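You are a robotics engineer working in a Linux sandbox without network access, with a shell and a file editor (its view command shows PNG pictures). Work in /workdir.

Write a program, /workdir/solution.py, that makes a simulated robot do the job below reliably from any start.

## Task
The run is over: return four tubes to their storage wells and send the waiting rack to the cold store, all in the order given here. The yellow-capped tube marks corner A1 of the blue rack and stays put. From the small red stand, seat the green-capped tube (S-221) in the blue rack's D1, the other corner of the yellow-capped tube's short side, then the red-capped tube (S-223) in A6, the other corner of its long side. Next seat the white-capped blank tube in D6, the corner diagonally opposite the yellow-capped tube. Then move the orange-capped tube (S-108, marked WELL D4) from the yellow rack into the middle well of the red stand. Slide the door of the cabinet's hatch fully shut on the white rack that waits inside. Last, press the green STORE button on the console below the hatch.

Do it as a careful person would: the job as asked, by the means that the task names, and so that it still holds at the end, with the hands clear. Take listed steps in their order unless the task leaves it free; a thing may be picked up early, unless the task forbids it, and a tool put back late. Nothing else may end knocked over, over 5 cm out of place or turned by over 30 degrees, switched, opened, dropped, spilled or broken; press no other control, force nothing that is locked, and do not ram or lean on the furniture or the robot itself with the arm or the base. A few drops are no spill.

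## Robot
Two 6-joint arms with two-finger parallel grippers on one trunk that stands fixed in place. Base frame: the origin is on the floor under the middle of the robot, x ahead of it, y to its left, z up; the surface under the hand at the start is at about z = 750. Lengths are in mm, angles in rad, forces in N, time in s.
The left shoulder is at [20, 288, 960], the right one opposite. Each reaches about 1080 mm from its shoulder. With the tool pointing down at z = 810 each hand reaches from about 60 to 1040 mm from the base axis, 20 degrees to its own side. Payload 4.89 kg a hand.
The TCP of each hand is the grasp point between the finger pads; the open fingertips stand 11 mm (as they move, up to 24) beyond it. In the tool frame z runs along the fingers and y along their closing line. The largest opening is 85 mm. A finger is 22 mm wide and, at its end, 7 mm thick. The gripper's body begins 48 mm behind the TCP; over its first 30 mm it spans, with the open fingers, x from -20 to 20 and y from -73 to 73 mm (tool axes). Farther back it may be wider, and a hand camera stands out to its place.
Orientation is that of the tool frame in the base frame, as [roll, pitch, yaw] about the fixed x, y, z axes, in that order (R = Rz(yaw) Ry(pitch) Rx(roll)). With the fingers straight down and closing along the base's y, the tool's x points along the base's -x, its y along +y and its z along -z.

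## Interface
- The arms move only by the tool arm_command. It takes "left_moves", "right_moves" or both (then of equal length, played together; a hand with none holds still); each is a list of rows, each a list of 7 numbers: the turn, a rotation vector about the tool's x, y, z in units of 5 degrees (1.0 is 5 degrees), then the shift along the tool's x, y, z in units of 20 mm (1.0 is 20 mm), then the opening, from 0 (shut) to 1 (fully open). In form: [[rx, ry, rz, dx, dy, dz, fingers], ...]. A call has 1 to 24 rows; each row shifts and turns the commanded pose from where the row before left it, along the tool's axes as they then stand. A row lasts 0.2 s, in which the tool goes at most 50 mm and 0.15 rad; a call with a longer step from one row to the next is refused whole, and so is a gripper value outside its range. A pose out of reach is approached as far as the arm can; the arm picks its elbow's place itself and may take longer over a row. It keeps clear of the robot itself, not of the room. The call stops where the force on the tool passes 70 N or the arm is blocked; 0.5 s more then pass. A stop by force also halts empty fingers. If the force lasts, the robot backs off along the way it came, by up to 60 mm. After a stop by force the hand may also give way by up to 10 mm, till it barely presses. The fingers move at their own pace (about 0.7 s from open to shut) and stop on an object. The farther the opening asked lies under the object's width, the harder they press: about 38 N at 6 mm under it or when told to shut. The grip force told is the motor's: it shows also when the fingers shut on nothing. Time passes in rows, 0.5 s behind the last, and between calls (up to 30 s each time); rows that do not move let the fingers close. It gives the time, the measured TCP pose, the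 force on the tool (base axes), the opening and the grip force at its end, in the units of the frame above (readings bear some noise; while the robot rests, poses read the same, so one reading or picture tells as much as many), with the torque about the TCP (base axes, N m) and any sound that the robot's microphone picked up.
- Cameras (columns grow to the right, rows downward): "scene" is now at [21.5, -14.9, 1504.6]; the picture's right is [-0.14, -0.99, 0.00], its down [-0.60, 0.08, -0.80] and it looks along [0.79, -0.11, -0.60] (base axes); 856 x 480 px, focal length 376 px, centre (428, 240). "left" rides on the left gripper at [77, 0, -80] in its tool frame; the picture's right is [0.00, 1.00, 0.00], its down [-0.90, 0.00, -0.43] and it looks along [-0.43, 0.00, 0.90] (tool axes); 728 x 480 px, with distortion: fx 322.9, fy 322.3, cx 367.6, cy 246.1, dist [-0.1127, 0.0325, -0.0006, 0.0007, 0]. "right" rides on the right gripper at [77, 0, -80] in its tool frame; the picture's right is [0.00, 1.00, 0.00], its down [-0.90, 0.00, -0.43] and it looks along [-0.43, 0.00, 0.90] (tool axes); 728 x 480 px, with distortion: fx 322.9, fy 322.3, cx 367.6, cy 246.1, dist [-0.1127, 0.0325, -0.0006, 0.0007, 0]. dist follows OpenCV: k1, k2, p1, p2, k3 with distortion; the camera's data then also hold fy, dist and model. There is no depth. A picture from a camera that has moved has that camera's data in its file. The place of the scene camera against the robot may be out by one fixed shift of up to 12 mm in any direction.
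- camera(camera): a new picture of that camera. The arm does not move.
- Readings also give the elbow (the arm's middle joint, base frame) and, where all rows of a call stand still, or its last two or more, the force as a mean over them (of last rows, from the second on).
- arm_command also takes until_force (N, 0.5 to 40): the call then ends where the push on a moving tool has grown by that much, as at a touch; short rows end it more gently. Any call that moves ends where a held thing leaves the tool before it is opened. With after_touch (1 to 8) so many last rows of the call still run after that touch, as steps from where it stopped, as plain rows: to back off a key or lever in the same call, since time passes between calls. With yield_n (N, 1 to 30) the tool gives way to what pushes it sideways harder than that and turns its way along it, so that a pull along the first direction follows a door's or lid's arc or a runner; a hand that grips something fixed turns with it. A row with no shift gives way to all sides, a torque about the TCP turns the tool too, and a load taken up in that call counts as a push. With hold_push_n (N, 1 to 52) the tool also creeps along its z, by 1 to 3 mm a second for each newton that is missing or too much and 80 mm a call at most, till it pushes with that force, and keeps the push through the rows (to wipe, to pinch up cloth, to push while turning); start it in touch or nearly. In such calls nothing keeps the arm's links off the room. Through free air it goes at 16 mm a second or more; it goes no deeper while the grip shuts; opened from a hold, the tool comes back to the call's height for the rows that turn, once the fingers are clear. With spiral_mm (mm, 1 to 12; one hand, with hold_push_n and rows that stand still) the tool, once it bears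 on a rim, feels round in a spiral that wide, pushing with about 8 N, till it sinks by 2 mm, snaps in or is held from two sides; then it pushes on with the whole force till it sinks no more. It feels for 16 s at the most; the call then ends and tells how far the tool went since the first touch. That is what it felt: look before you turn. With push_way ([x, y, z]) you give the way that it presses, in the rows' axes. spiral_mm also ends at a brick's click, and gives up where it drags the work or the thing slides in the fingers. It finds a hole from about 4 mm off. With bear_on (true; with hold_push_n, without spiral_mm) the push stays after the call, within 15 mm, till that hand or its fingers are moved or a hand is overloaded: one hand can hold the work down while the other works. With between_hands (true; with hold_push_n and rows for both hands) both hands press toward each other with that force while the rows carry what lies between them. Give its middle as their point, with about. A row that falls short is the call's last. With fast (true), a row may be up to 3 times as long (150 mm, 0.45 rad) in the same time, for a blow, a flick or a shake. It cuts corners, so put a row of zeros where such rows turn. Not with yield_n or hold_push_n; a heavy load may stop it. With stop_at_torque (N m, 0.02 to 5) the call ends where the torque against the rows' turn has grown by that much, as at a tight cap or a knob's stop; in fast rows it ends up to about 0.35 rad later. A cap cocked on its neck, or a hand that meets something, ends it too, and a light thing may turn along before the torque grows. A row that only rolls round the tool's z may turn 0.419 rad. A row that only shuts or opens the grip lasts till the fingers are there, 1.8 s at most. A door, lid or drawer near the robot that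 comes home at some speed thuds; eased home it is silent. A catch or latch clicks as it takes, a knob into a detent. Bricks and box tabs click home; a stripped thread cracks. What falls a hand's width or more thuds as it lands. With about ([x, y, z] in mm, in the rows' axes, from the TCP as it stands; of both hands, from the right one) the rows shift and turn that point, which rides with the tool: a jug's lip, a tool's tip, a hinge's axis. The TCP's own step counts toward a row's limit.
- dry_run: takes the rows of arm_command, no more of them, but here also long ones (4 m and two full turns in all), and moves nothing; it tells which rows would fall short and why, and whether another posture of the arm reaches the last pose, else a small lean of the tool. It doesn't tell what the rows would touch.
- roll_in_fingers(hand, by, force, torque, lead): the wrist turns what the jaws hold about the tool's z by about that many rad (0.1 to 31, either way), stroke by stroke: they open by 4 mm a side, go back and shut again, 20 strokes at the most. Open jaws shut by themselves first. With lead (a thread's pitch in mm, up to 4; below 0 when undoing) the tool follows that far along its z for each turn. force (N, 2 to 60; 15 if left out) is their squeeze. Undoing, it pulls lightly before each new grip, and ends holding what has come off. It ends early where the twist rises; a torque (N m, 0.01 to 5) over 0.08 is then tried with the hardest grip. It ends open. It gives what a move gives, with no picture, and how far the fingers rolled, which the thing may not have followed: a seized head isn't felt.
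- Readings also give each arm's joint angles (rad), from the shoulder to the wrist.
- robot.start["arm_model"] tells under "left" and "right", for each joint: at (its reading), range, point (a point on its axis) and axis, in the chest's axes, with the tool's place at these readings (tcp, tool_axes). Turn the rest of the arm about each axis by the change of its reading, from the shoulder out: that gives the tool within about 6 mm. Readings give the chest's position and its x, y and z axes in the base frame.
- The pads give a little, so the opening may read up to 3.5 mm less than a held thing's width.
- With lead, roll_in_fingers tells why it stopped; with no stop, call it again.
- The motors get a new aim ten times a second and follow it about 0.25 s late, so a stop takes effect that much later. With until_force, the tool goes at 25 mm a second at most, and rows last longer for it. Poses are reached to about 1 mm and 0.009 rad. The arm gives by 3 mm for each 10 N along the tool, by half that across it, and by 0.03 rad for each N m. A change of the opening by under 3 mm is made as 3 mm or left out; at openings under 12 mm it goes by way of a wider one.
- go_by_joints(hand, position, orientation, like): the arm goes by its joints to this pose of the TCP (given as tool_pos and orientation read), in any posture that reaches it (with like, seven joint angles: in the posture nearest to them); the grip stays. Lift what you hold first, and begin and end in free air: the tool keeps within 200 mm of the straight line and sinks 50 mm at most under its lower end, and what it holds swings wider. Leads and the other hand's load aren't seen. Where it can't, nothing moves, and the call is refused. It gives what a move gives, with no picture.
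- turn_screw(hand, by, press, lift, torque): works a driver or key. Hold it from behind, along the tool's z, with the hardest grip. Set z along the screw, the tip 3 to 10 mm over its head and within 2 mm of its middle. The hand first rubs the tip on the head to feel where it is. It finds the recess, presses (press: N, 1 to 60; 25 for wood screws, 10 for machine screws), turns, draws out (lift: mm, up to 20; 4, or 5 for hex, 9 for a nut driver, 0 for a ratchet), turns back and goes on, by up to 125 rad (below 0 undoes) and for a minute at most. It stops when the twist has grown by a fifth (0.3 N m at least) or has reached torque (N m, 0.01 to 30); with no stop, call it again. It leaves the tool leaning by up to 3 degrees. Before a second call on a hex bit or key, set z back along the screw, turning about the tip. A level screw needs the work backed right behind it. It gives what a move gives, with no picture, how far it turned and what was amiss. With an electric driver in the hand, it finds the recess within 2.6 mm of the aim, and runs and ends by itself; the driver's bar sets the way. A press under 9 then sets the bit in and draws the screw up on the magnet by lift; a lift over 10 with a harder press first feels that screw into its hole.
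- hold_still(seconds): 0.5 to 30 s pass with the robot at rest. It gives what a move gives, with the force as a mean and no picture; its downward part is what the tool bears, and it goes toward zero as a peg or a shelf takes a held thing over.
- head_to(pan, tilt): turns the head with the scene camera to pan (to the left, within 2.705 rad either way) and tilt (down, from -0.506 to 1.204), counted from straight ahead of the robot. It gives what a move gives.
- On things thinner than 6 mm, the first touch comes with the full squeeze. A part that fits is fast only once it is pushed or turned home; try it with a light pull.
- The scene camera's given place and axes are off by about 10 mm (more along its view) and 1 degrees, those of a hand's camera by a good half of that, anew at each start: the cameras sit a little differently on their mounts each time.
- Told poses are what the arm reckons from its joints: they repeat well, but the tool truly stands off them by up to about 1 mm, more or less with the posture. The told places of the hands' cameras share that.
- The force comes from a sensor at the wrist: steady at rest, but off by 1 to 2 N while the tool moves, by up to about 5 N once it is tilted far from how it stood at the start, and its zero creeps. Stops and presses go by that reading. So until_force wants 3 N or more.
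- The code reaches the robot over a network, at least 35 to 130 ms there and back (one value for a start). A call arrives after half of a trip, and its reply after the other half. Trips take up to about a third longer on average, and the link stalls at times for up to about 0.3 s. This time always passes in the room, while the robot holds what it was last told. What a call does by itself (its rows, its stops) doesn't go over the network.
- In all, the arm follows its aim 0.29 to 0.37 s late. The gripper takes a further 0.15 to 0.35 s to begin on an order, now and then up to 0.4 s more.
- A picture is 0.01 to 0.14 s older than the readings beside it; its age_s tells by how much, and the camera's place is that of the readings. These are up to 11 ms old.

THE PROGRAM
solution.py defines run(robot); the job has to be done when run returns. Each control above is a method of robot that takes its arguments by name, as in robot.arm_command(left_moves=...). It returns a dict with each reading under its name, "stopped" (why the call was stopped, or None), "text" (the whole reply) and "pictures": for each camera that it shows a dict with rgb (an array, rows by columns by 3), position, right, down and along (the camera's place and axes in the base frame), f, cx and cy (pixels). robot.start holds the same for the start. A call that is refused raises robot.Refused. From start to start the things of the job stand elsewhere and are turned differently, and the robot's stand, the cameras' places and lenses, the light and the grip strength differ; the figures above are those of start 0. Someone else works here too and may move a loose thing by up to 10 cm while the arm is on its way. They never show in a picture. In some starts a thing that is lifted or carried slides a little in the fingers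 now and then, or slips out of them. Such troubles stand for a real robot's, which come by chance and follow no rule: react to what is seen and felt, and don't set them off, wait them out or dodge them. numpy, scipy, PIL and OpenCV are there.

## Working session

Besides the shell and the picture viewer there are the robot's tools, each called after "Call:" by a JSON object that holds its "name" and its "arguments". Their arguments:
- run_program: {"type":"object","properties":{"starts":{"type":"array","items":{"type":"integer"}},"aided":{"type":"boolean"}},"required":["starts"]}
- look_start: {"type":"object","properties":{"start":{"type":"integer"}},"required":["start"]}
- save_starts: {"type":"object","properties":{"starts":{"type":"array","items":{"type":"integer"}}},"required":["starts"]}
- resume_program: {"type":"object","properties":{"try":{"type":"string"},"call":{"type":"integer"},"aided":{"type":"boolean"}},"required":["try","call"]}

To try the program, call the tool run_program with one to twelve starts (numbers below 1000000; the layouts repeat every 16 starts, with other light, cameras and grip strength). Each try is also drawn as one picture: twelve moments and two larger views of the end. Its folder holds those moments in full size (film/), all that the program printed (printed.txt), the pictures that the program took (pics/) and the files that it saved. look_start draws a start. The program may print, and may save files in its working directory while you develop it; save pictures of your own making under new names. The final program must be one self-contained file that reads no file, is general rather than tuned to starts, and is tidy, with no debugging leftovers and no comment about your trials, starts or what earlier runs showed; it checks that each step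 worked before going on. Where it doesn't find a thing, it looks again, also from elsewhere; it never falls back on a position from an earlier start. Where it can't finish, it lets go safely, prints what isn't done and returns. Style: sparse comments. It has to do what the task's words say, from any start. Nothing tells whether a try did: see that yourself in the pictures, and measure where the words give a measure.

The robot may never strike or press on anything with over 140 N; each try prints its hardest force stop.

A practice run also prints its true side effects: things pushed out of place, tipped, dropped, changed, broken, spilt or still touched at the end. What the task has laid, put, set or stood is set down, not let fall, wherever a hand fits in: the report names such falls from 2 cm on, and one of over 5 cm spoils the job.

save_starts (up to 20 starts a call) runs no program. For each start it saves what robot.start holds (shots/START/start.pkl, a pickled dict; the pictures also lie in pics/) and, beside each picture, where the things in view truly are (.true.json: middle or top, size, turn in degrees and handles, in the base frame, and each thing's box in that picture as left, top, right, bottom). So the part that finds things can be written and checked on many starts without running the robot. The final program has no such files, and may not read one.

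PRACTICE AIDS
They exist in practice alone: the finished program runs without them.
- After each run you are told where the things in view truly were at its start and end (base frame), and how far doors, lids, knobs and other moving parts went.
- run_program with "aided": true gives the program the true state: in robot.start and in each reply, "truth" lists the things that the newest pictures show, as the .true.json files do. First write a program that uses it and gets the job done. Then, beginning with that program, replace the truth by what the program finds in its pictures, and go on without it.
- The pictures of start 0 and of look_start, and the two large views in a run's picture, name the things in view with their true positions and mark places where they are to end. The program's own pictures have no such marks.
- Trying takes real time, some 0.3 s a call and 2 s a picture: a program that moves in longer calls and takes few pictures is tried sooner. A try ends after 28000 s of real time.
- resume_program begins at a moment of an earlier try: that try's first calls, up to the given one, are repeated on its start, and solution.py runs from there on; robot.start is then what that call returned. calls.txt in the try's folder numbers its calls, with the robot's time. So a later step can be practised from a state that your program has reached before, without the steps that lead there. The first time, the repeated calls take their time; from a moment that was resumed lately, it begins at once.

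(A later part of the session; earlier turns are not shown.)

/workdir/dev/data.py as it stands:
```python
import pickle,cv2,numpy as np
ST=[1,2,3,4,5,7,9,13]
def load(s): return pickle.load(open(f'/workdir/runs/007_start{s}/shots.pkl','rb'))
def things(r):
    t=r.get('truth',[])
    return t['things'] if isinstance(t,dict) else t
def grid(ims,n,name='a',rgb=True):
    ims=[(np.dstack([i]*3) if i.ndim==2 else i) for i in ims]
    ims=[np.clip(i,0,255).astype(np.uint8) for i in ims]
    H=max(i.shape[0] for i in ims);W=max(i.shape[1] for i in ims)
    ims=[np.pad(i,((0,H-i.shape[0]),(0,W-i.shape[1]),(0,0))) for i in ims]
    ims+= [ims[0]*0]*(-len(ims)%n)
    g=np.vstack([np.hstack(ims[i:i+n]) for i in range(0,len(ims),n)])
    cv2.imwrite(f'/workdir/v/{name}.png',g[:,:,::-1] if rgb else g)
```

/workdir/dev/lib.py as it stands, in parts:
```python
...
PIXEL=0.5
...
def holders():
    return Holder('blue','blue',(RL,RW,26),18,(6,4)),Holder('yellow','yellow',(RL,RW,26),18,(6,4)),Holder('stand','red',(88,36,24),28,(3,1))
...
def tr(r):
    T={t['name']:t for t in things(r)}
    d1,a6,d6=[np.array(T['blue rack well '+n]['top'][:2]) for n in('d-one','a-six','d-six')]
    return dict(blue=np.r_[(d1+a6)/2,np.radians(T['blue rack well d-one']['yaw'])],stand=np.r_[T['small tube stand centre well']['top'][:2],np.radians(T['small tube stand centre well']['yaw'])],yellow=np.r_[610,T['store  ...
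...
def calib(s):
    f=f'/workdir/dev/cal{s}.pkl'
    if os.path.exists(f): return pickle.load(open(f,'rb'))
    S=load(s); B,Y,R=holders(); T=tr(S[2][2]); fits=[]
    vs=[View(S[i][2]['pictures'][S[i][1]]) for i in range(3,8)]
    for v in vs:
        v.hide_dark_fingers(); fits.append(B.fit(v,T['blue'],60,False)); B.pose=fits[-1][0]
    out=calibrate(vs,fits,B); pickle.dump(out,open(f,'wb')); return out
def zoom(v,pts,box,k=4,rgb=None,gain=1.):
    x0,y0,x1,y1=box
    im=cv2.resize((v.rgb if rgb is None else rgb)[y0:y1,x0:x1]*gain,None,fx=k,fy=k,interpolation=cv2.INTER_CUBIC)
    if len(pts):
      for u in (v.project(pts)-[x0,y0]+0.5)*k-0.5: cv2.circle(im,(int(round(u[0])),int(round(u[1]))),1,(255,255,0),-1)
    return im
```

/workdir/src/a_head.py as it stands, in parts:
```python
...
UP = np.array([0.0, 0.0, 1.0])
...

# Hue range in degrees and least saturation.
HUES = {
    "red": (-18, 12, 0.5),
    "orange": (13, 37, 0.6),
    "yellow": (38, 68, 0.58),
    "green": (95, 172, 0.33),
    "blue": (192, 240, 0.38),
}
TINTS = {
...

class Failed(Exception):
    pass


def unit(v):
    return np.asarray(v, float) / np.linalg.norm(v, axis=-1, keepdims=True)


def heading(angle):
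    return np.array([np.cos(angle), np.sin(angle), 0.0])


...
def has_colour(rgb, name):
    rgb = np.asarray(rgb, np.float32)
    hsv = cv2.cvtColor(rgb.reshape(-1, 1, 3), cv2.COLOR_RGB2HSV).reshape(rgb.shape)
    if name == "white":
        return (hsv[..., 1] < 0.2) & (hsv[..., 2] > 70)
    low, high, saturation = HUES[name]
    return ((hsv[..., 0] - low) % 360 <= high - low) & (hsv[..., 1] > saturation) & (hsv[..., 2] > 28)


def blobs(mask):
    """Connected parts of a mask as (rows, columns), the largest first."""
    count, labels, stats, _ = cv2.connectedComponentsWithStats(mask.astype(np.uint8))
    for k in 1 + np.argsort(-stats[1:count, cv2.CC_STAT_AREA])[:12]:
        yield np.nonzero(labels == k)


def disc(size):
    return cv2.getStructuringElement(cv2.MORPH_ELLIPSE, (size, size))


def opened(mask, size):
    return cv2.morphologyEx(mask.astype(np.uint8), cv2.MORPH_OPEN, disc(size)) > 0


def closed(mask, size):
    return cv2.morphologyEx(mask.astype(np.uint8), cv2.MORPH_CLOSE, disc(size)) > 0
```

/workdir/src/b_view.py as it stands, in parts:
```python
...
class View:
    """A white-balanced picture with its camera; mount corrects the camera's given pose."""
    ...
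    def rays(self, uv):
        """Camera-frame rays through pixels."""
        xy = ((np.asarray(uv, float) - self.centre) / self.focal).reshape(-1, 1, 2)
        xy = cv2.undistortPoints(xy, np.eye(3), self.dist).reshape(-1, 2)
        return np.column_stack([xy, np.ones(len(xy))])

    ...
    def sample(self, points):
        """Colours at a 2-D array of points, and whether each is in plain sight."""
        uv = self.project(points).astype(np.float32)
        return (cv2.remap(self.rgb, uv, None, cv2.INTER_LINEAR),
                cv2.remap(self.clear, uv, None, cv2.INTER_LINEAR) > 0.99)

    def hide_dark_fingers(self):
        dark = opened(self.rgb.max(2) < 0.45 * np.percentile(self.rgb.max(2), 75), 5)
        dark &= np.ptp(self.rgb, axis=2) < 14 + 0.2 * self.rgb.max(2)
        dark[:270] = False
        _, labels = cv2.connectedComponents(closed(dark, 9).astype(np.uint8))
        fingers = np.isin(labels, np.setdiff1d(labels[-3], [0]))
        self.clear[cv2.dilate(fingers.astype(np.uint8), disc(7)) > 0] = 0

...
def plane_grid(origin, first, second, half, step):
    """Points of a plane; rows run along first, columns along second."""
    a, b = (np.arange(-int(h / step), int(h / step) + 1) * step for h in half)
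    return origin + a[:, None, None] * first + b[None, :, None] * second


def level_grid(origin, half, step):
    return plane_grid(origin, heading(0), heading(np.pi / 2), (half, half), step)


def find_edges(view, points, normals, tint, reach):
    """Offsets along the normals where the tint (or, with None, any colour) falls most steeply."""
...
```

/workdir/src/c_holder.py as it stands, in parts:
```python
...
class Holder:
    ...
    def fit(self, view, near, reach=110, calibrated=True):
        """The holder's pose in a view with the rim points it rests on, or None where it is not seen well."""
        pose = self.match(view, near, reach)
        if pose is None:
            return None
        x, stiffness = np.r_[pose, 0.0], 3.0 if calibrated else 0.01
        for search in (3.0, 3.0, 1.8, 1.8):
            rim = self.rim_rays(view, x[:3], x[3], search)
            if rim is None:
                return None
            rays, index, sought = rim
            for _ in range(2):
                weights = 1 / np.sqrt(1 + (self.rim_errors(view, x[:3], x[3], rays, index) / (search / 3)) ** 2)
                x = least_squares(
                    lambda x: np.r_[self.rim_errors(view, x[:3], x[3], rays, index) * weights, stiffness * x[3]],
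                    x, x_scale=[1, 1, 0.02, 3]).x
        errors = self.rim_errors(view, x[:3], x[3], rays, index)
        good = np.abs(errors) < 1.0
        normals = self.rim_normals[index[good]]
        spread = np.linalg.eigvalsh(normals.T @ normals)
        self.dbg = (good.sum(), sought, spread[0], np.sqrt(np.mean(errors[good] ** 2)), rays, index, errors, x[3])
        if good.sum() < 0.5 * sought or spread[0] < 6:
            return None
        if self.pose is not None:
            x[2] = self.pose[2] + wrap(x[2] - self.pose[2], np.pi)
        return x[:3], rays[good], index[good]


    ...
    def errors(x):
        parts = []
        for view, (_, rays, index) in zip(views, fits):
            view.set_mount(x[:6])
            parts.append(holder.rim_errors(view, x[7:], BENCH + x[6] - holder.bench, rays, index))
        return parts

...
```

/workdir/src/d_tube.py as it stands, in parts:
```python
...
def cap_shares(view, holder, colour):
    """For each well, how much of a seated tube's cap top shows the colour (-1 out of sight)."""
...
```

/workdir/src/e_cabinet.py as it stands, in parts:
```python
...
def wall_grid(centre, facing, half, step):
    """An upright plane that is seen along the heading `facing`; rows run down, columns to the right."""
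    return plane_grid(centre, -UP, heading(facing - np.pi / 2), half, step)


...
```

View /workdir/v/a.png

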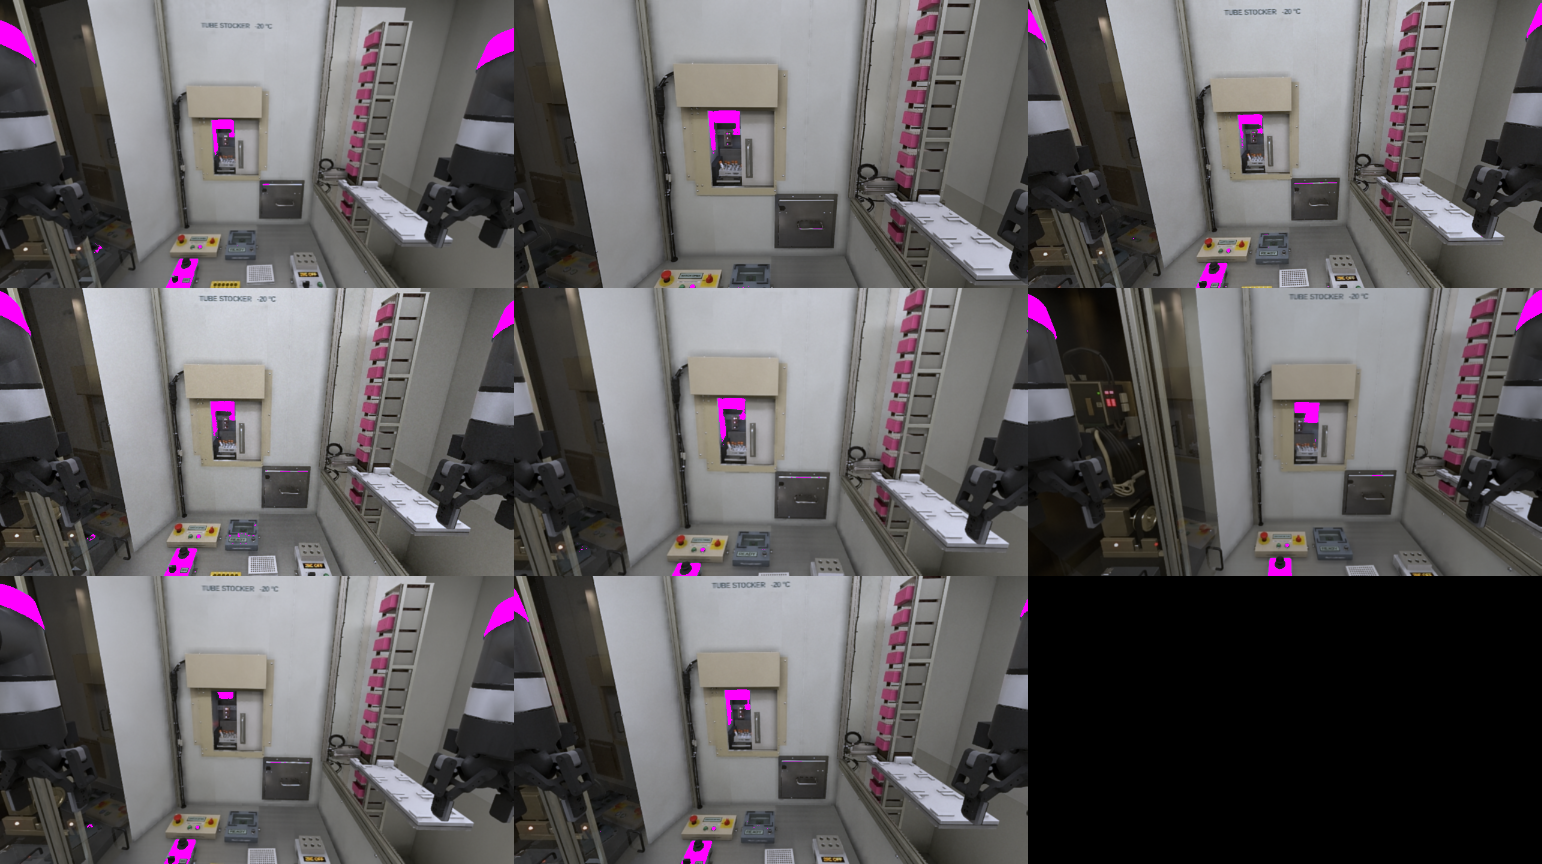

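```bash
cd /workdir/dev && cat > t7.py <<'E'
from lib import *
ims=[]
for s in (1,9,7,4):
    S=load(s); m=calib(s)[0]; off=0 if s!=7 else -300
    for i,y in((32,89),(33,89),(34,231)):
        v=View(S[i][2]['pictures'][S[i][1]],m)
        rgb,c=v.sample(wall_grid(np.array([1067,y+off,1270.]),0,(130,240),1.0))
        ims.append(rgb)
        hsv=cv2.cvtColor(np.median(rgb,0)[None].astype(np.float32),cv2.COLOR_RGB2HSV)[0]
        if i!=33: print(s,i,[(k-240,)+tuple(hsv[k].round(2).astype(float).round(2).tolist()) for k in (60,140,190,205,212,218,222,262,290)])
grid(ims,3)
E
python t7.py
```

```text
1 32 [(-180, 45.12, 0.19, 151.91), (-100, 231.96, 0.07, 91.89), (-50, 217.25, 0.18, 132.82), (-35, 235.79, 0.15, 121.56), (-28, 263.87, 0.01, 159.69), (-22, 258.26, 0.01, 158.99), (-18, 355.49, 0.0, 143.11), (22, 303.34, 0.0, 155.22), (50, 269.82, 0.01, 167.38)]
1 34 [(-180, 194.99, 0.0, 144.48), (-100, 45.5, 0.19, 145.55), (-50, 45.26, 0.19, 141.46), (-35, 46.24, 0.2, 133.96), (-28, 35.19, 0.06, 89.11), (-22, 4.7, 0.02, 91.27), (-18, 29.24, 0.03, 96.66), (22, 279.65, 0.01, 148.0), (50, 280.24, 0.01, 156.16)]
9 32 [(-180, 45.21, 0.18, 163.74), (-100, 239.21, 0.06, 97.98), (-50, 235.49, 0.11, 137.51), (-35, 227.84, 0.13, 137.18), (-28, 255.59, 0.02, 170.72), (-22, 252.22, 0.02, 169.08), (-18, 349.54, 0.0, 148.75), (22, 38.47, 0.02, 150.78), (50, 261.18, 0.01, 178.17)]
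9 34 [(-180, 166.23, 0.01, 146.24), (-100, 46.01, 0.19, 145.66), (-50, 47.06, 0.2, 139.13), (-35, 47.29, 0.19, 132.44), (-28, 32.95, 0.03, 86.34), (-22, 20.15, 0.02, 92.45), (-18, 38.43, 0.05, 96.66), (22, 306.76, 0.01, 149.48), (50, 299.53, 0.01, 154.27)]
7 32 [(-180, 45.16, 0.19, 179.59), (-100, 215.03, 0.11, 114.84), (-50, 233.15, 0.1, 152.97), (-35, 217.72, 0.1, 160.35), (-28, 278.01, 0.01, 191.2), (-22, 275.84, 0.01, 189.4), (-18, 345.16, 0.0, 170.06), (22, 30.53, 0.0, 182.63), (50, 279.96, 0.01, 200.2)]
7 34 [(-180, 149.32, 0.01, 155.07), (-100, 45.34, 0.19, 156.66), (-50, 45.92, 0.2, 150.27), (-35, 45.12, 0.19, 144.27), (-28, 29.63, 0.04, 93.72), (-22, 22.6, 0.02, 100.22), (-18, 28.43, 0.05, 103.13), (22, 299.54, 0.01, 161.63), (50, 327.61, 0.01, 169.51)]
4 32 [(-180, 45.19, 0.18, 143.82), (-100, 230.09, 0.09, 87.74), (-50, 233.17, 0.14, 126.11), (-35, 224.8, 0.11, 137.65), (-28, 252.24, 0.02, 154.55), (-22, 259.86, 0.02, 151.54), (-18, 350.64, 0.0, 132.2), (22, 264.2, 0.01, 152.72), (50, 253.37, 0.02, 162.12)]
4 34 [(-180, 172.92, 0.01, 154.98), (-100, 46.41, 0.19, 153.67), (-50, 45.42, 0.19, 148.34), (-35, 44.53, 0.18, 141.57), (-28, 19.76, 0.02, 91.7), (-22, 357.66, 0.01, 98.24), (-18, 38.85, 0.05, 106.19), (22, 317.94, 0.01, 159.64), (50, 277.5, 0.01, 167.1)]
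```

View /workdir/v/a.png

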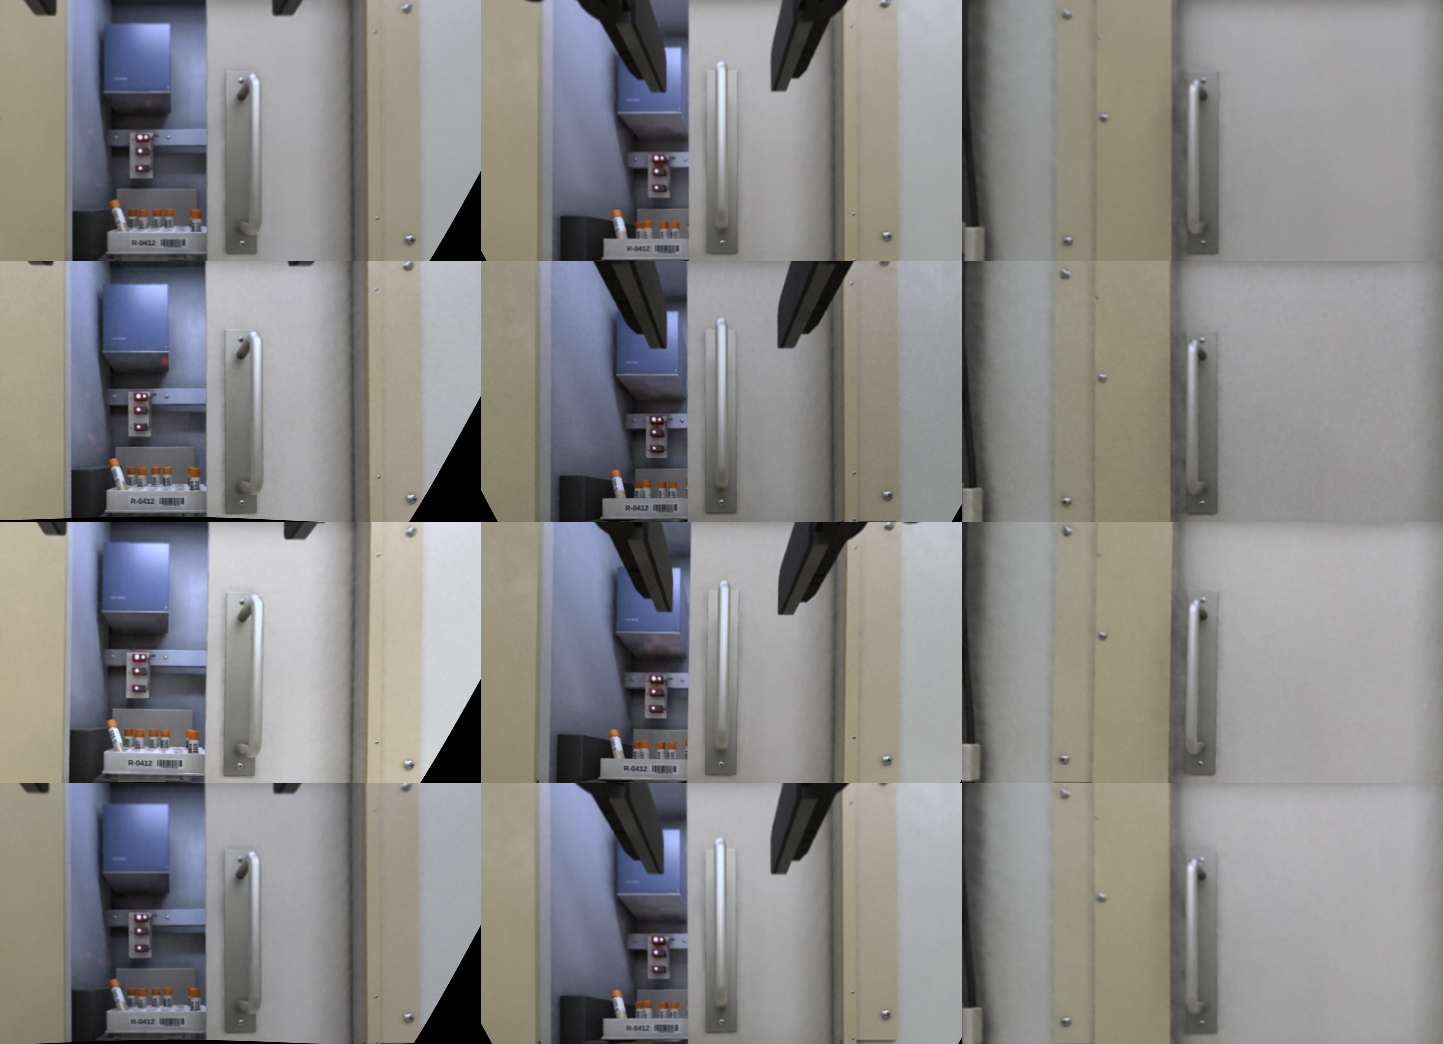

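```bash
cd /workdir && cat > src/e_cabinet.py <<'E'
# ---------------------------------------------------------------- hatch and console

PLATE = (183.0, 31.0)
BAR_STANDOFF = 48.0
DOOR_EDGE = 34.0
BUTTON_TOP = 52.0
BUTTON_SPACING = 40.0


def wall_grid(centre, facing, half, step):
    """An upright plane that is seen along the heading `facing`; rows run down, columns to the right."""
    return plane_grid(centre, -UP, heading(facing - np.pi / 2), half, step)


def spot_hatch(view):
    """Direction to the opening in the hatch's beige frame."""
    for rows, columns in blobs(opened(has_colour(view.rgb, "beige"), 3)):
        inside = np.zeros(view.clear.shape, np.uint8)
        cv2.fillConvexPoly(inside, cv2.convexHull(np.column_stack([columns, rows]).astype(np.int32)), 1)
        inside[rows, columns] = 0
        for down, across in blobs(opened(inside, 11)):
            ray = unit(view.axes @ view.rays([across.mean(), down.mean()])[0])
            upright = 1.0 < np.ptp(down) / np.ptp(across) < 2.0
            if len(down) > max(1500, 0.2 * len(rows)) and upright and ray[2] > -0.5:
                return ray
    return None


def wall_facing(views, centre, guess):
    """The heading at which the cabinet's level edges come out level."""
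    def sharpness(angle):
        total = 0.0
        for view in views:
            rgb, clear = view.sample(wall_grid(centre, angle, (300, 230), 1.5))
            edges = np.diff(np.log(rgb.mean(2) + 20), axis=0) * cv2.erode(clear.astype(np.uint8), disc(5))[1:]
            total += (np.clip(edges, -0.08, 0.08).sum(1) ** 4).sum()
        return total

    for step, count in ((0.03, 18), (0.005, 6)):
        guess = max(guess + step * np.arange(-count, count + 1), key=sharpness)
    return guess


def plate_scores(view, grid, step):
    """At each grid point, how well a darker plate of the handle's size stands out on all four sides."""
    rgb, clear = view.sample(grid)
    level = np.log(rgb.mean(2) + 10)
    clear = cv2.erode(clear.astype(np.uint8), disc(5))
    tall, wide = (int(round(size / 2 / step)) for size in PLATE)
    sides = []
    for axis, reach, window in ((0, tall, (2 * wide - 1, 1)), (1, wide, (1, 2 * tall - 1))):
        slope = np.tanh(np.gradient(level, axis=axis) / (0.045 * step)) * clear
        slope = cv2.blur(slope.astype(np.float32), window)
        sides += [np.roll(slope, -reach, axis), -np.roll(slope, reach, axis)]
    score = np.mean(sides, 0) * 0.7 + np.min(sides, 0) * 0.3
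    score[:tall] = score[-tall:] = score[:, :wide] = score[:, -wide:] = -1
    return score


def find_plate(views, centres, facing, reach):
    """Middle of the handle's plate; it is sought in the upright planes through the given centres."""
    for step in (2.0, 1.0):
        best = (-np.inf, None)
        for centre in centres:
            grid = wall_grid(centre, facing, (PLATE[0] / 2 + reach, PLATE[1] / 2 + reach), step)
            score = np.mean([plate_scores(view, grid, step) for view in views], 0)
            index = np.unravel_index(score.argmax(), score.shape)
            if score[index] > best[0]:
                best = (score[index], grid[index])
        centres, reach = [best[1] + depth * heading(facing) for depth in np.arange(-8, 8.1)], 10
    trace("plate", best)
    return best[1] if best[0] > 0.42 else None


def door_gap(view, plate, facing):
    """The way that the door shuts, and how far its leading edge stands from the frame."""
    rgb, _ = view.sample(wall_grid(plate, facing, (80, 330), 1.0))
    middle = rgb.shape[1] // 2
    halves = {1: rgb[:, middle::-1], -1: rgb[:, middle:]}
    door = np.median(rgb[:, middle - 30:middle + 30], (0, 1))
    side = max(halves, key=lambda s: np.abs(halves[s][:, 42:80] - door).mean())
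    frame = has_colour(np.median(halves[side], 0), "beige")
    begins = np.nonzero(np.convolve(frame, np.ones(20), "valid") > 18.5)[0]
    return side * heading(facing + np.pi / 2), (begins[0] if len(begins) else middle) - DOOR_EDGE


def find_store_button(view, near, reach):
    """Middle of the top of the green button that has the blue one beside it."""
    grid = level_grid(near, reach, 1.0)
    rgb, clear = view.sample(grid)

    def buttons(colour):
        mask = opened(closed(has_colour(rgb, colour) & clear, 7), 7)
        return [grid[rows, columns].mean(0) for rows, columns in blobs(mask) if 110 < len(rows) < 560]

    blues = buttons("blue")
    pairs = [(abs(np.linalg.norm(green - blue) - BUTTON_SPACING), green) for green in buttons("green") for blue in blues]
    error, green = min(pairs, key=lambda pair: pair[0], default=(np.inf, None))
    return green if error < 6 else None


E
python - <<'E'
s=open('/workdir/src/a_head.py').read()
s=s.replace('''# Hue range in degrees and least saturation.
HUES = {
    "red": (-18, 12, 0.5),
    "orange": (13, 37, 0.6),
    "yellow": (38, 68, 0.58),
    "green": (95, 172, 0.33),
    "blue": (192, 240, 0.38),
}''','''# Hue range in degrees and saturation range.
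HUES = {
    "red": (-18, 12, 0.5, 1),
    "orange": (13, 37, 0.6, 1),
    "yellow": (38, 68, 0.58, 1),
    "green": (95, 172, 0.33, 1),
    "blue": (192, 240, 0.38, 1),
    "beige": (25, 62, 0.09, 0.4),
    "white": (0, 360, 0, 0.2),
}''')
s=s.replace('''    if name == "white":
        return (hsv[..., 1] < 0.2) & (hsv[..., 2] > 70)
    low, high, saturation = HUES[name]
    return ((hsv[..., 0] - low) % 360 <= high - low) & (hsv[..., 1] > saturation) & (hsv[..., 2] > 28)
''','''    hue, saturation, value = np.moveaxis(hsv, -1, 0)
    low, high, least, most = HUES[name]
    return ((hue - low) % 360 <= high - low) & (least <= saturation) & (saturation <= most) & (value > (28 if most == 1 else 70))
''')
s=s.replace('''class Failed(Exception):
    pass
''','''class Failed(Exception):
    pass


def trace(*parts):  # DEV
    LOG.append(" ".join(str(np.round(p, 2)) if isinstance(p, (float, np.ndarray)) else str(p) for p in parts))  # DEV


LOG = []  # DEV
''')
open('/workdir/src/a_head.py','w').write(s)
s=open('/workdir/src/b_view.py').read()
s=s.replace('- PIXEL','- 0.5')
open('/workdir/src/b_view.py','w').write(s)
s=open('/workdir/src/c_holder.py').read()
s=s.replace('''        self.dbg = (good.sum(), sought, spread[0], np.sqrt(np.mean(errors[good] ** 2)), rays, index, errors, x[3])
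''','''        trace("  fit", self.name, x, good.sum(), sought, spread[0])
''')
open('/workdir/src/c_holder.py','w').write(s)
E
cd dev && cat > t5.py <<'E'
from lib import *
import time
for s in ST:
    S=load(s); m=calib(s)[0]; off=0 if s!=7 else -300
    def V(i):
        v=View(S[i][2]['pictures'][S[i][1]],m if S[i][1]!='scene' else np.zeros(6))
        if S[i][1]!='scene':
            if 30<=i<=34: v.clear[420:]=0
            else: v.hide_dark_fingers()
        return v
    v=V(1); ray=spot_hatch(v); p=v.position+ray*(1050-v.position[0])/ray[0]
    vs=[V(30),V(31)]; t=time.time(); LOG.clear()
    f=wall_facing(vs,p,np.arctan2(ray[1],ray[0]))
    pl=find_plate(vs,[p-50*UP+d*ray for d in np.arange(-250,250,5.)],f,150)
    t=time.time()-t
    pl2=find_plate(vs+[V(32)],[pl],f,15)
    pl3=find_plate([V(34)],[pl+[0,142,0]],f,100)
    o=[0,off,0]
    print(s,p-o,'%.1f'%np.degrees(f),pl-o,pl2-o,pl3-o,[l[17:22] for l in LOG],door_gap(V(32),pl,f),door_gap(V(33),pl,f)[1],door_gap(V(34),pl3,f),'%.1fs'%t)
    print('    ',[None if b is None else b-[818,335+off,802] for b in (find_store_button(V(i),np.array([800,200+off,802.]),300) for i in (0,1,2,35,36,37))])
E
python t5.py
```

```text
1 [1050.    130.84 1275.89] -0.1 [1071.87   87.93 1237.42] [1068.87   88.94 1236.42] [1065.9   244.94 1236.42] ['(0.78', '(0.66', '(0.48'] (array([0., 1., 0.]), np.float64(143.0)) 151.0 (array([-0., -1., -0.]), np.float64(239.0)) 1.6s
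     [None, None, None, array([-1.24, -1.16,  0.  ]), array([-5.73, -1.54,  0.  ]), array([-1.2 , -0.97,  0.  ])]Traceback (most recent call last):
  File "/workdir/dev/t5.py", line 19, in <module>
    print(s,p-o,'%.1f'%np.degrees(f),pl-o,pl2-o,pl3-o,[l[17:22] for l in LOG],door_gap(V(32),pl,f),door_gap(V(33),pl,f)[1],door_gap(V(34),pl3,f),'%.1fs'%t)
                                                ~~~^~
TypeError: unsupported operand type(s) for -: 'NoneType' and 'list'
```

```bash
cd /workdir/dev && cat > t7.py <<'E'
from lib import *
ims=[]
for s in ST:
    S=load(s); m=calib(s)[0]; off=0 if s!=7 else -300
    v=View(S[1][2]['pictures']['scene']); ray=spot_hatch(v)
    print(s,None if ray is None else v.position+ray*(1050-v.position[0])/ray[0]-[0,off,0])
    im=v.rgb.copy(); im[opened(has_colour(v.rgb,'beige'),3)]=[255,0,255]
    ims.append(cv2.resize(im,None,fx=.5,fy=.5))
    v=View(S[34][2]['pictures'][S[34][1]],m)
    g=wall_grid(np.array([1068,231+off,1238.]),0,(130,60),1.0); sc=plate_scores(v,g,1.0)
    print('   ',sc[130-3:130+4].max(0)[60-20:60+20:2])
    if s in (1,2):
      for i in (2,36):
        v=View(S[i][2]['pictures'][S[i][1]],m); ims.append(cv2.resize(v.rgb,None,fx=.5,fy=.5))
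grid(ims,4)
E
python t7.py
```

```text
1 [1050.    130.84 1275.89]
    [-0.24 -0.04  0.44  0.47  0.17  0.28  0.14  0.15  0.18  0.25  0.15 -0.01  0.02  0.27  0.35  0.31  0.34  0.26  0.04  0.01]
2 [1050.    130.35 1279.64]
    [-0.25  0.22  0.4   0.32  0.23  0.17  0.05  0.07  0.14  0.04  0.03 -0.01  0.09  0.35  0.32  0.32  0.3   0.16 -0.01 -0.01]
3 [1050.    117.19 1302.3 ]
    [-0.17 -0.24  0.06  0.47  0.41  0.2   0.16  0.13  0.18  0.22  0.46  0.04 -0.09 -0.01  0.21  0.3   0.3   0.3   0.21 -0.  ]
4 [1050.    117.46 1305.83]
    [-0.16  0.35  0.37  0.07  0.16  0.07  0.06  0.13  0.12  0.08 -0.05 -0.09  0.13  0.3   0.27  0.3   0.25  0.01 -0.01 -0.03]
5 [1050.    122.45 1300.16]
    [-0.18  0.36  0.4   0.14  0.23  0.1   0.08  0.13  0.16  0.14 -0.06 -0.08  0.1   0.3   0.28  0.32  0.28  0.08  0.02 -0.01]
7 [1050.    113.55 1289.22]
    [-0.16  0.32  0.45  0.32  0.26  0.12  0.15  0.2   0.31  0.31 -0.02 -0.03  0.05  0.32  0.29  0.33  0.31  0.14  0.   -0.04]
9 [1050.    107.11 1290.62]
    [-0.21  0.38  0.49  0.05  0.31  0.17  0.1   0.16  0.18  0.24  0.04 -0.03  0.11  0.36  0.31  0.34  0.32  0.06  0.02  0.03]
13 [1050.    108.89 1295.9 ]
    [-0.14  0.4   0.43  0.11  0.27  0.08  0.12  0.2   0.17  0.18 -0.11 -0.02  0.13  0.3   0.29  0.3   0.25  0.06  0.02 -0.02]
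```

View /workdir/v/a.png

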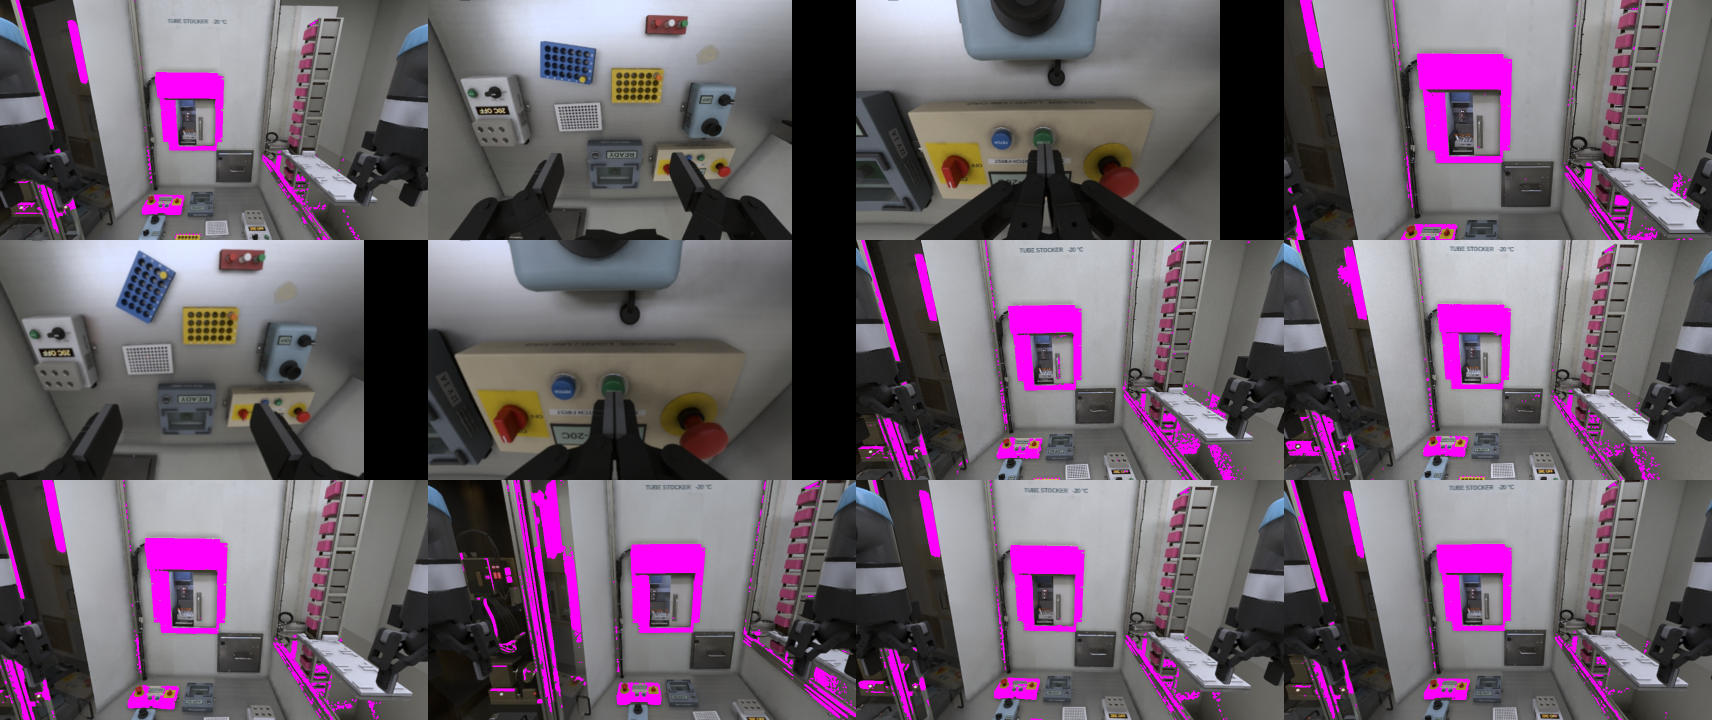

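```bash
cd /workdir && python - <<'E'
s=open('src/e_cabinet.py').read()
a=s.index('def door_gap'); b=s.index('def find_store_button')
s=s[:a]+'''def closing_way(view, plate, facing):
    """Direction from the handle to the side where the hatch stands open."""
    def strip(way, near, far):
        return view.sample(plane_grid(plate + (near + far) / 2 * way, UP, way, (80, (far - near) / 2), 2.0))[0]

    ways = [heading(facing + np.pi / 2), heading(facing - np.pi / 2)]
    door = np.median([strip(way, 20, 30) for way in ways], (0, 1, 2))
    return max(ways, key=lambda way: np.abs(strip(way, 42, 80) - door).mean())


def door_gap(view, plate, way):
    """How far the door's leading edge stands from the frame."""
    rgb, _ = view.sample(plane_grid(plate + 170 * way, UP, way, (80, 170), 1.0))
    frame = np.convolve(has_colour(np.median(rgb, 0), "beige"), np.ones(20), "valid") > 19.5
    return (frame.argmax() if frame.any() else len(frame)) - DOOR_EDGE


def door_lag(view, plate, way):
    """How far the handle stands short of the given place, by the trailing edge of its plate."""
    points = plate - PLATE[1] / 2 * way + np.linspace(-70, 70, 29)[:, None] * UP
    return np.median(find_edges(view, points, np.tile(-way, (len(points), 1)), (-1, -1, -1), 9)[0])


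'''+s[b:]
open('src/e_cabinet.py','w').write(s)
s=open('dev/t5.py').read()
s=s.replace("    pl3=find_plate([V(34)],[pl+[0,142,0]],f,100)\n","    way=closing_way(V(32),pl2,f); pl3=pl2+[0,142,0]\n")
s=s.replace("door_gap(V(32),pl,f),door_gap(V(33),pl,f)[1],door_gap(V(34),pl3,f)","way,door_gap(V(32),pl2,way),door_gap(V(34),pl3,way),'%.1f'%door_lag(V(34),pl3,way),'%.1f'%door_lag(V(34),pl3+5*way,way)").replace("pl3-o,","").replace("(0,1,2,35,36,37)","(2,35,37)")
open('dev/t5.py','w').write(s)
E
cd dev && python t5.py; cat > t8.py <<'E'
from lib import *
ims=[]
for s in (1,3,5,9):
    S=load(s); m=calib(s)[0]
    for i in (8,13,18,28):
        v=View(S[i][2]['pictures'][S[i][1]],m)
        ims.append(zoom(v,[],(270,190,470,330),2))
grid(ims,4)
E
python t8.py
```

```text
1 [1050.    130.84 1275.89] -0.1 [1071.87   87.93 1237.42] [1068.87   88.94 1236.42] ['(0.78', '(0.66'] [0. 1. 0.] 142.0 -4.0 0.8 5.8 1.6s
     [None, array([-1.24, -1.16,  0.  ]), array([-1.2 , -0.97,  0.  ])]
2 [1050.    130.35 1279.64] -0.1 [1068.27   87.19 1238.81] [1067.28   88.19 1238.81] ['(0.72', '(0.56'] [0. 1. 0.] 143.0 -3.0 -0.0 5.0 1.4s
     [None, array([-1.23, -0.97,  0.  ]), array([-1.45, -1.21,  0.  ])]
3 [1050.    117.19 1302.3 ] -0.0 [1069.3    87.41 1237.59] [1067.3    88.41 1237.59] ['(0.77', '(0.68'] [0. 1. 0.] 141.0 -6.0 1.6 6.6 1.4s
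     [None, array([-1.65, -1.39,  0.  ]), array([-1.57, -1.3 ,  0.  ])]
4 [1050.    117.46 1305.83] -0.3 [1070.18   89.69 1241.18] [1070.18   89.69 1241.18] ['(0.77', '(0.64'] [0. 1. 0.] 143.0 -3.0 -0.1 4.9 1.3s
     [None, array([ 1.55, -0.14,  0.  ]), array([ 1.29, -0.06,  0.  ])]
5 [1050.    122.45 1300.16] -0.3 [1068.11   89.77 1237.41] [1072.1    88.75 1238.41] ['(0.71', '(0.61'] [0.01 1.   0.  ] 145.0 -1.0 -1.3 3.6 1.3s
     [array([-6.99, -1.3 ,  0.  ]), array([-1.85,  0.6 ,  0.  ]), array([-1.86,  0.5 ,  0.  ])]
7 [1050.    113.55 1289.22] 1.4 [1067.57   89.02 1236.32] [1067.55   90.02 1237.32] ['(0.66', '(0.65'] [-0.02  1.    0.  ] 140.0 -5.0 0.3 5.3 1.4s
     [array([-1.05, -8.17,  0.  ]), array([-1.63, -1.11,  0.  ]), array([-1.69, -1.21,  0.  ])]
9 [1050.    107.11 1290.62] -0.3 [1068.18   90.14 1237.7 ] [1069.18   89.14 1238.7 ] ['(0.71', '(0.61'] [0.01 1.   0.  ] 143.0 -3.0 0.1 5.0 1.3s
     [array([-5.36, -2.61,  0.  ]), array([-0.43,  0.63,  0.  ]), array([-0.58,  0.52,  0.  ])]
13 [1050.    108.89 1295.9 ] 0.1 [1070.33   89.96 1238.08] [1070.33   89.96 1238.08] ['(0.83', '(0.64'] [-0.  1.  0.] 142.0 -3.0 -0.4 4.6 1.4s
     [None, array([-0.67,  0.42,  0.  ]), array([-0.51,  0.24,  0.  ])]
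```

View /workdir/v/a.png

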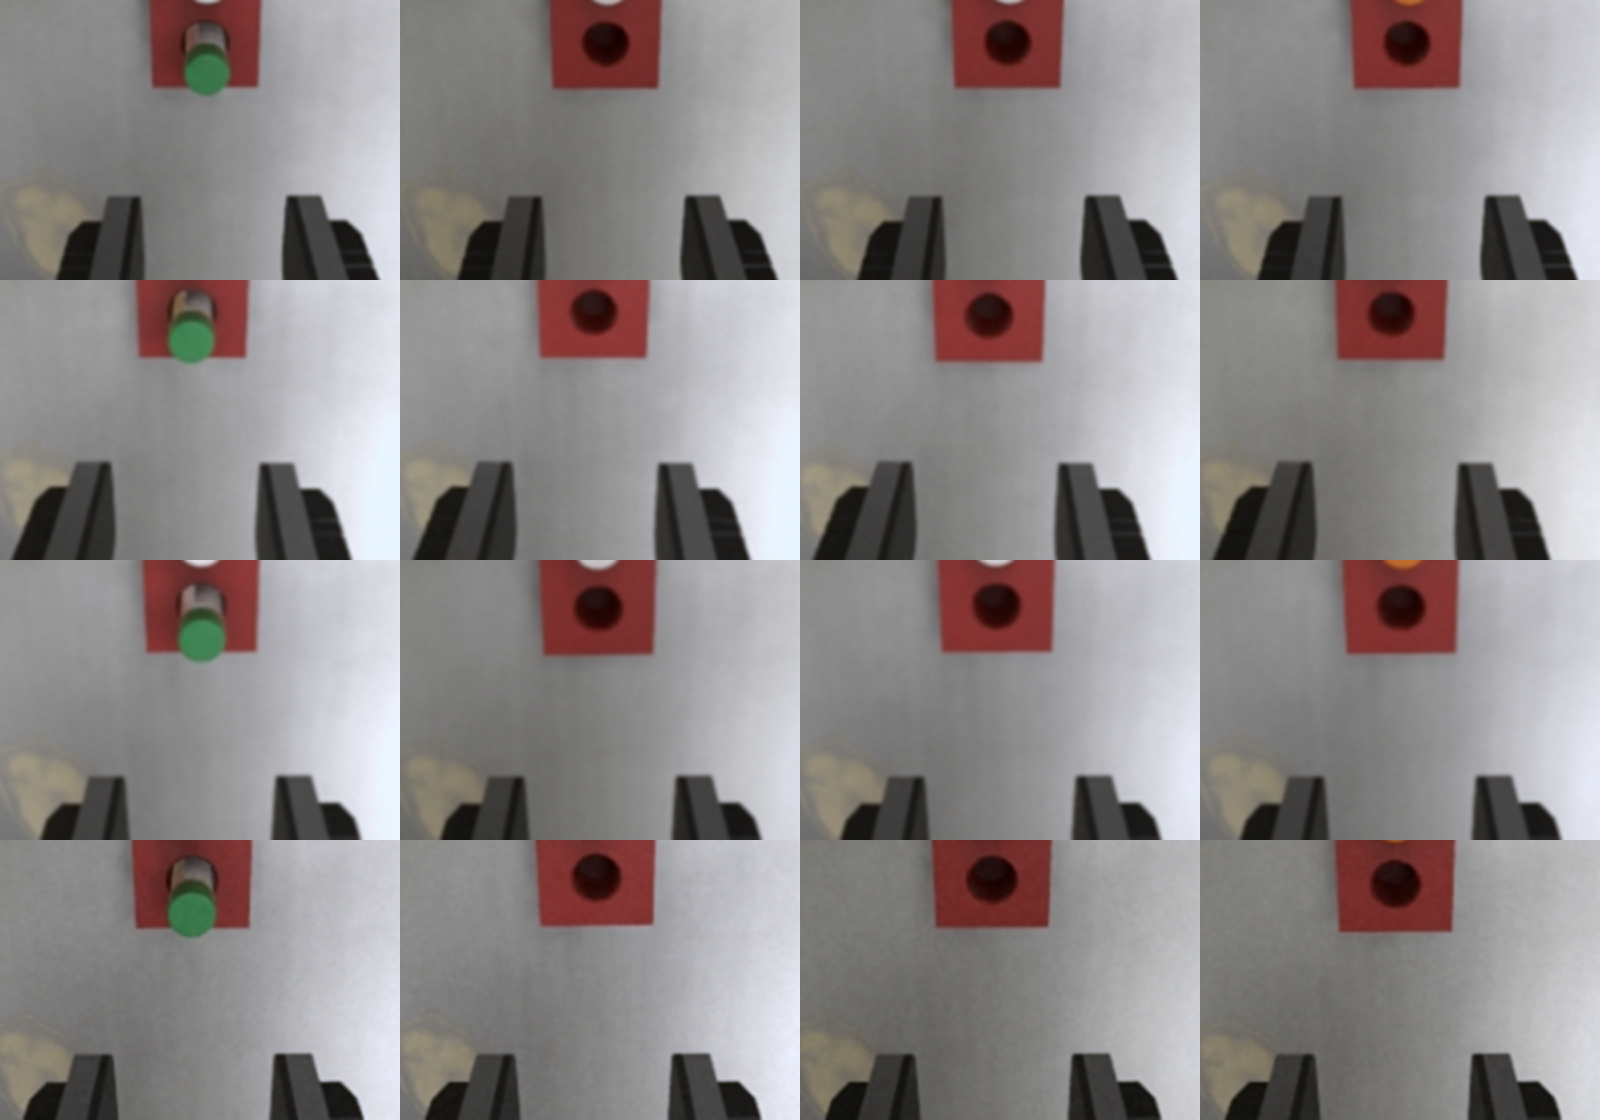

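```bash
cd /workdir/dev && cat > t8.py <<'E'
from lib import *
ims=[]
B,Y,R=holders()
for s in ST:
    S=load(s); m,bench=calib(s)[:2]; T=tr(S[8][2])
    for h in (B,Y,R): h.bench=bench
    for i in (8,13,18,28):
        v=View(S[i][2]['pictures'][S[i][1]],m); v.hide_dark_fingers()
        R.pose=T['stand']; R.pose=R.fit(v,R.centre,40)[0]
        if s in (1,3,5,9): ims.append(zoom(v,[],(320,60,420,250),2))
        print(s,i,*[f'{c[0]}{cap_shares(v,R,c)}' for c in ('green','red','white','orange')])
grid(ims,8)
E
python t8.py
```

```text
1 8 g[1. 0. 0.] r[0. 0. 1.] w[0.07 1.   0.  ] o[0. 0. 0.]
1 13 g[0. 0. 0.] r[0.2 0.  1. ] w[0.2 1.  0. ] o[0. 0. 0.]
1 18 g[0. 0. 0.] r[0. 0. 0.] w[0.2 1.  0. ] o[0. 0. 0.]
1 28 g[0. 0. 0.] r[0. 0. 0.] w[0.2 0.  0. ] o[0. 1. 0.]
2 8 g[1. 0. 0.] r[0. 0. 1.] w[0.1 1.  0. ] o[0. 0. 0.]
2 13 g[0. 0. 0.] r[0.57 0.   1.  ] w[0.27 1.   0.  ] o[0. 0. 0.]
2 18 g[0. 0. 0.] r[0. 0. 0.] w[0.27 1.   0.  ] o[0. 0. 0.]
2 28 g[0. 0. 0.] r[0. 0. 0.] w[0.27 0.   0.  ] o[0. 1. 0.]
3 8 g[1. 0. 0.] r[0. 0. 1.] w[0.1 1.  0. ] o[0. 0. 0.]
3 13 g[0. 0. 0.] r[0.73 0.   1.  ] w[0.2 1.  0. ] o[0. 0. 0.]
3 18 g[0. 0. 0.] r[0. 0. 0.] w[0.2 1.  0. ] o[0.   0.   0.03]
3 28 g[0. 0. 0.] r[0.03 0.   0.  ] w[0.2 0.  0. ] o[0.   1.   0.03]
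4 8 g[1. 0. 0.] r[0. 0. 1.] w[0.1 1.  0. ] o[0. 0. 0.]
4 13 g[0. 0. 0.] r[0.3 0.  1. ] w[0.27 1.   0.  ] o[0. 0. 0.]
4 18 g[0. 0. 0.] r[0. 0. 0.] w[0.27 1.   0.  ] o[0. 0. 0.]
4 28 g[0. 0. 0.] r[0. 0. 0.] w[0.27 0.   0.  ] o[0. 1. 0.]
5 8 g[1. 0. 0.] r[0. 0. 1.] w[0.07 1.   0.  ] o[0. 0. 0.]
5 13 g[0. 0. 0.] r[0.3 0.  1. ] w[0.27 1.   0.  ] o[0. 0. 0.]
5 18 g[0. 0. 0.] r[0. 0. 0.] w[0.27 1.   0.  ] o[0. 0. 0.]
5 28 g[0. 0. 0.] r[0. 0. 0.] w[0.27 0.   0.  ] o[0. 1. 0.]
7 8 g[1. 0. 0.] r[0. 0. 1.] w[0.03 1.   0.1 ] o[0.07 0.   0.  ]
7 13 g[0. 0. 0.] r[0. 0. 1.] w[0.  1.  0.1] o[0.03 0.   0.  ]
7 18 g[0. 0. 0.] r[0. 0. 0.] w[0.   1.   0.27] o[0.03 0.   0.  ]
7 28 g[0. 0. 0.] r[0.   0.03 0.  ] w[0.   0.   0.27] o[0.03 1.   0.  ]
9 8 g[1. 0. 0.] r[0. 0. 1.] w[0.1 1.  0. ] o[0. 0. 0.]
9 13 g[0. 0. 0.] r[0.6 0.  1. ] w[0.27 1.   0.  ] o[0. 0. 0.]
9 18 g[0. 0. 0.] r[0. 0. 0.] w[0.27 1.   0.  ] o[0. 0. 0.]
9 28 g[0. 0. 0.] r[0.   0.03 0.  ] w[0.27 0.   0.  ] o[0. 1. 0.]
13 8 g[1. 0. 0.] r[0. 0. 1.] w[0.1 1.  0. ] o[0. 0. 0.]
13 13 g[0. 0. 0.] r[0.7 0.  1. ] w[0.1 1.  0. ] o[0. 0. 0.]
13 18 g[0. 0. 0.] r[0. 0. 0.] w[0.13 1.   0.  ] o[0. 0. 0.]
13 28 g[0. 0. 0.] r[0.03 0.   0.  ] w[0.07 0.   0.  ] o[0. 1. 0.]
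```

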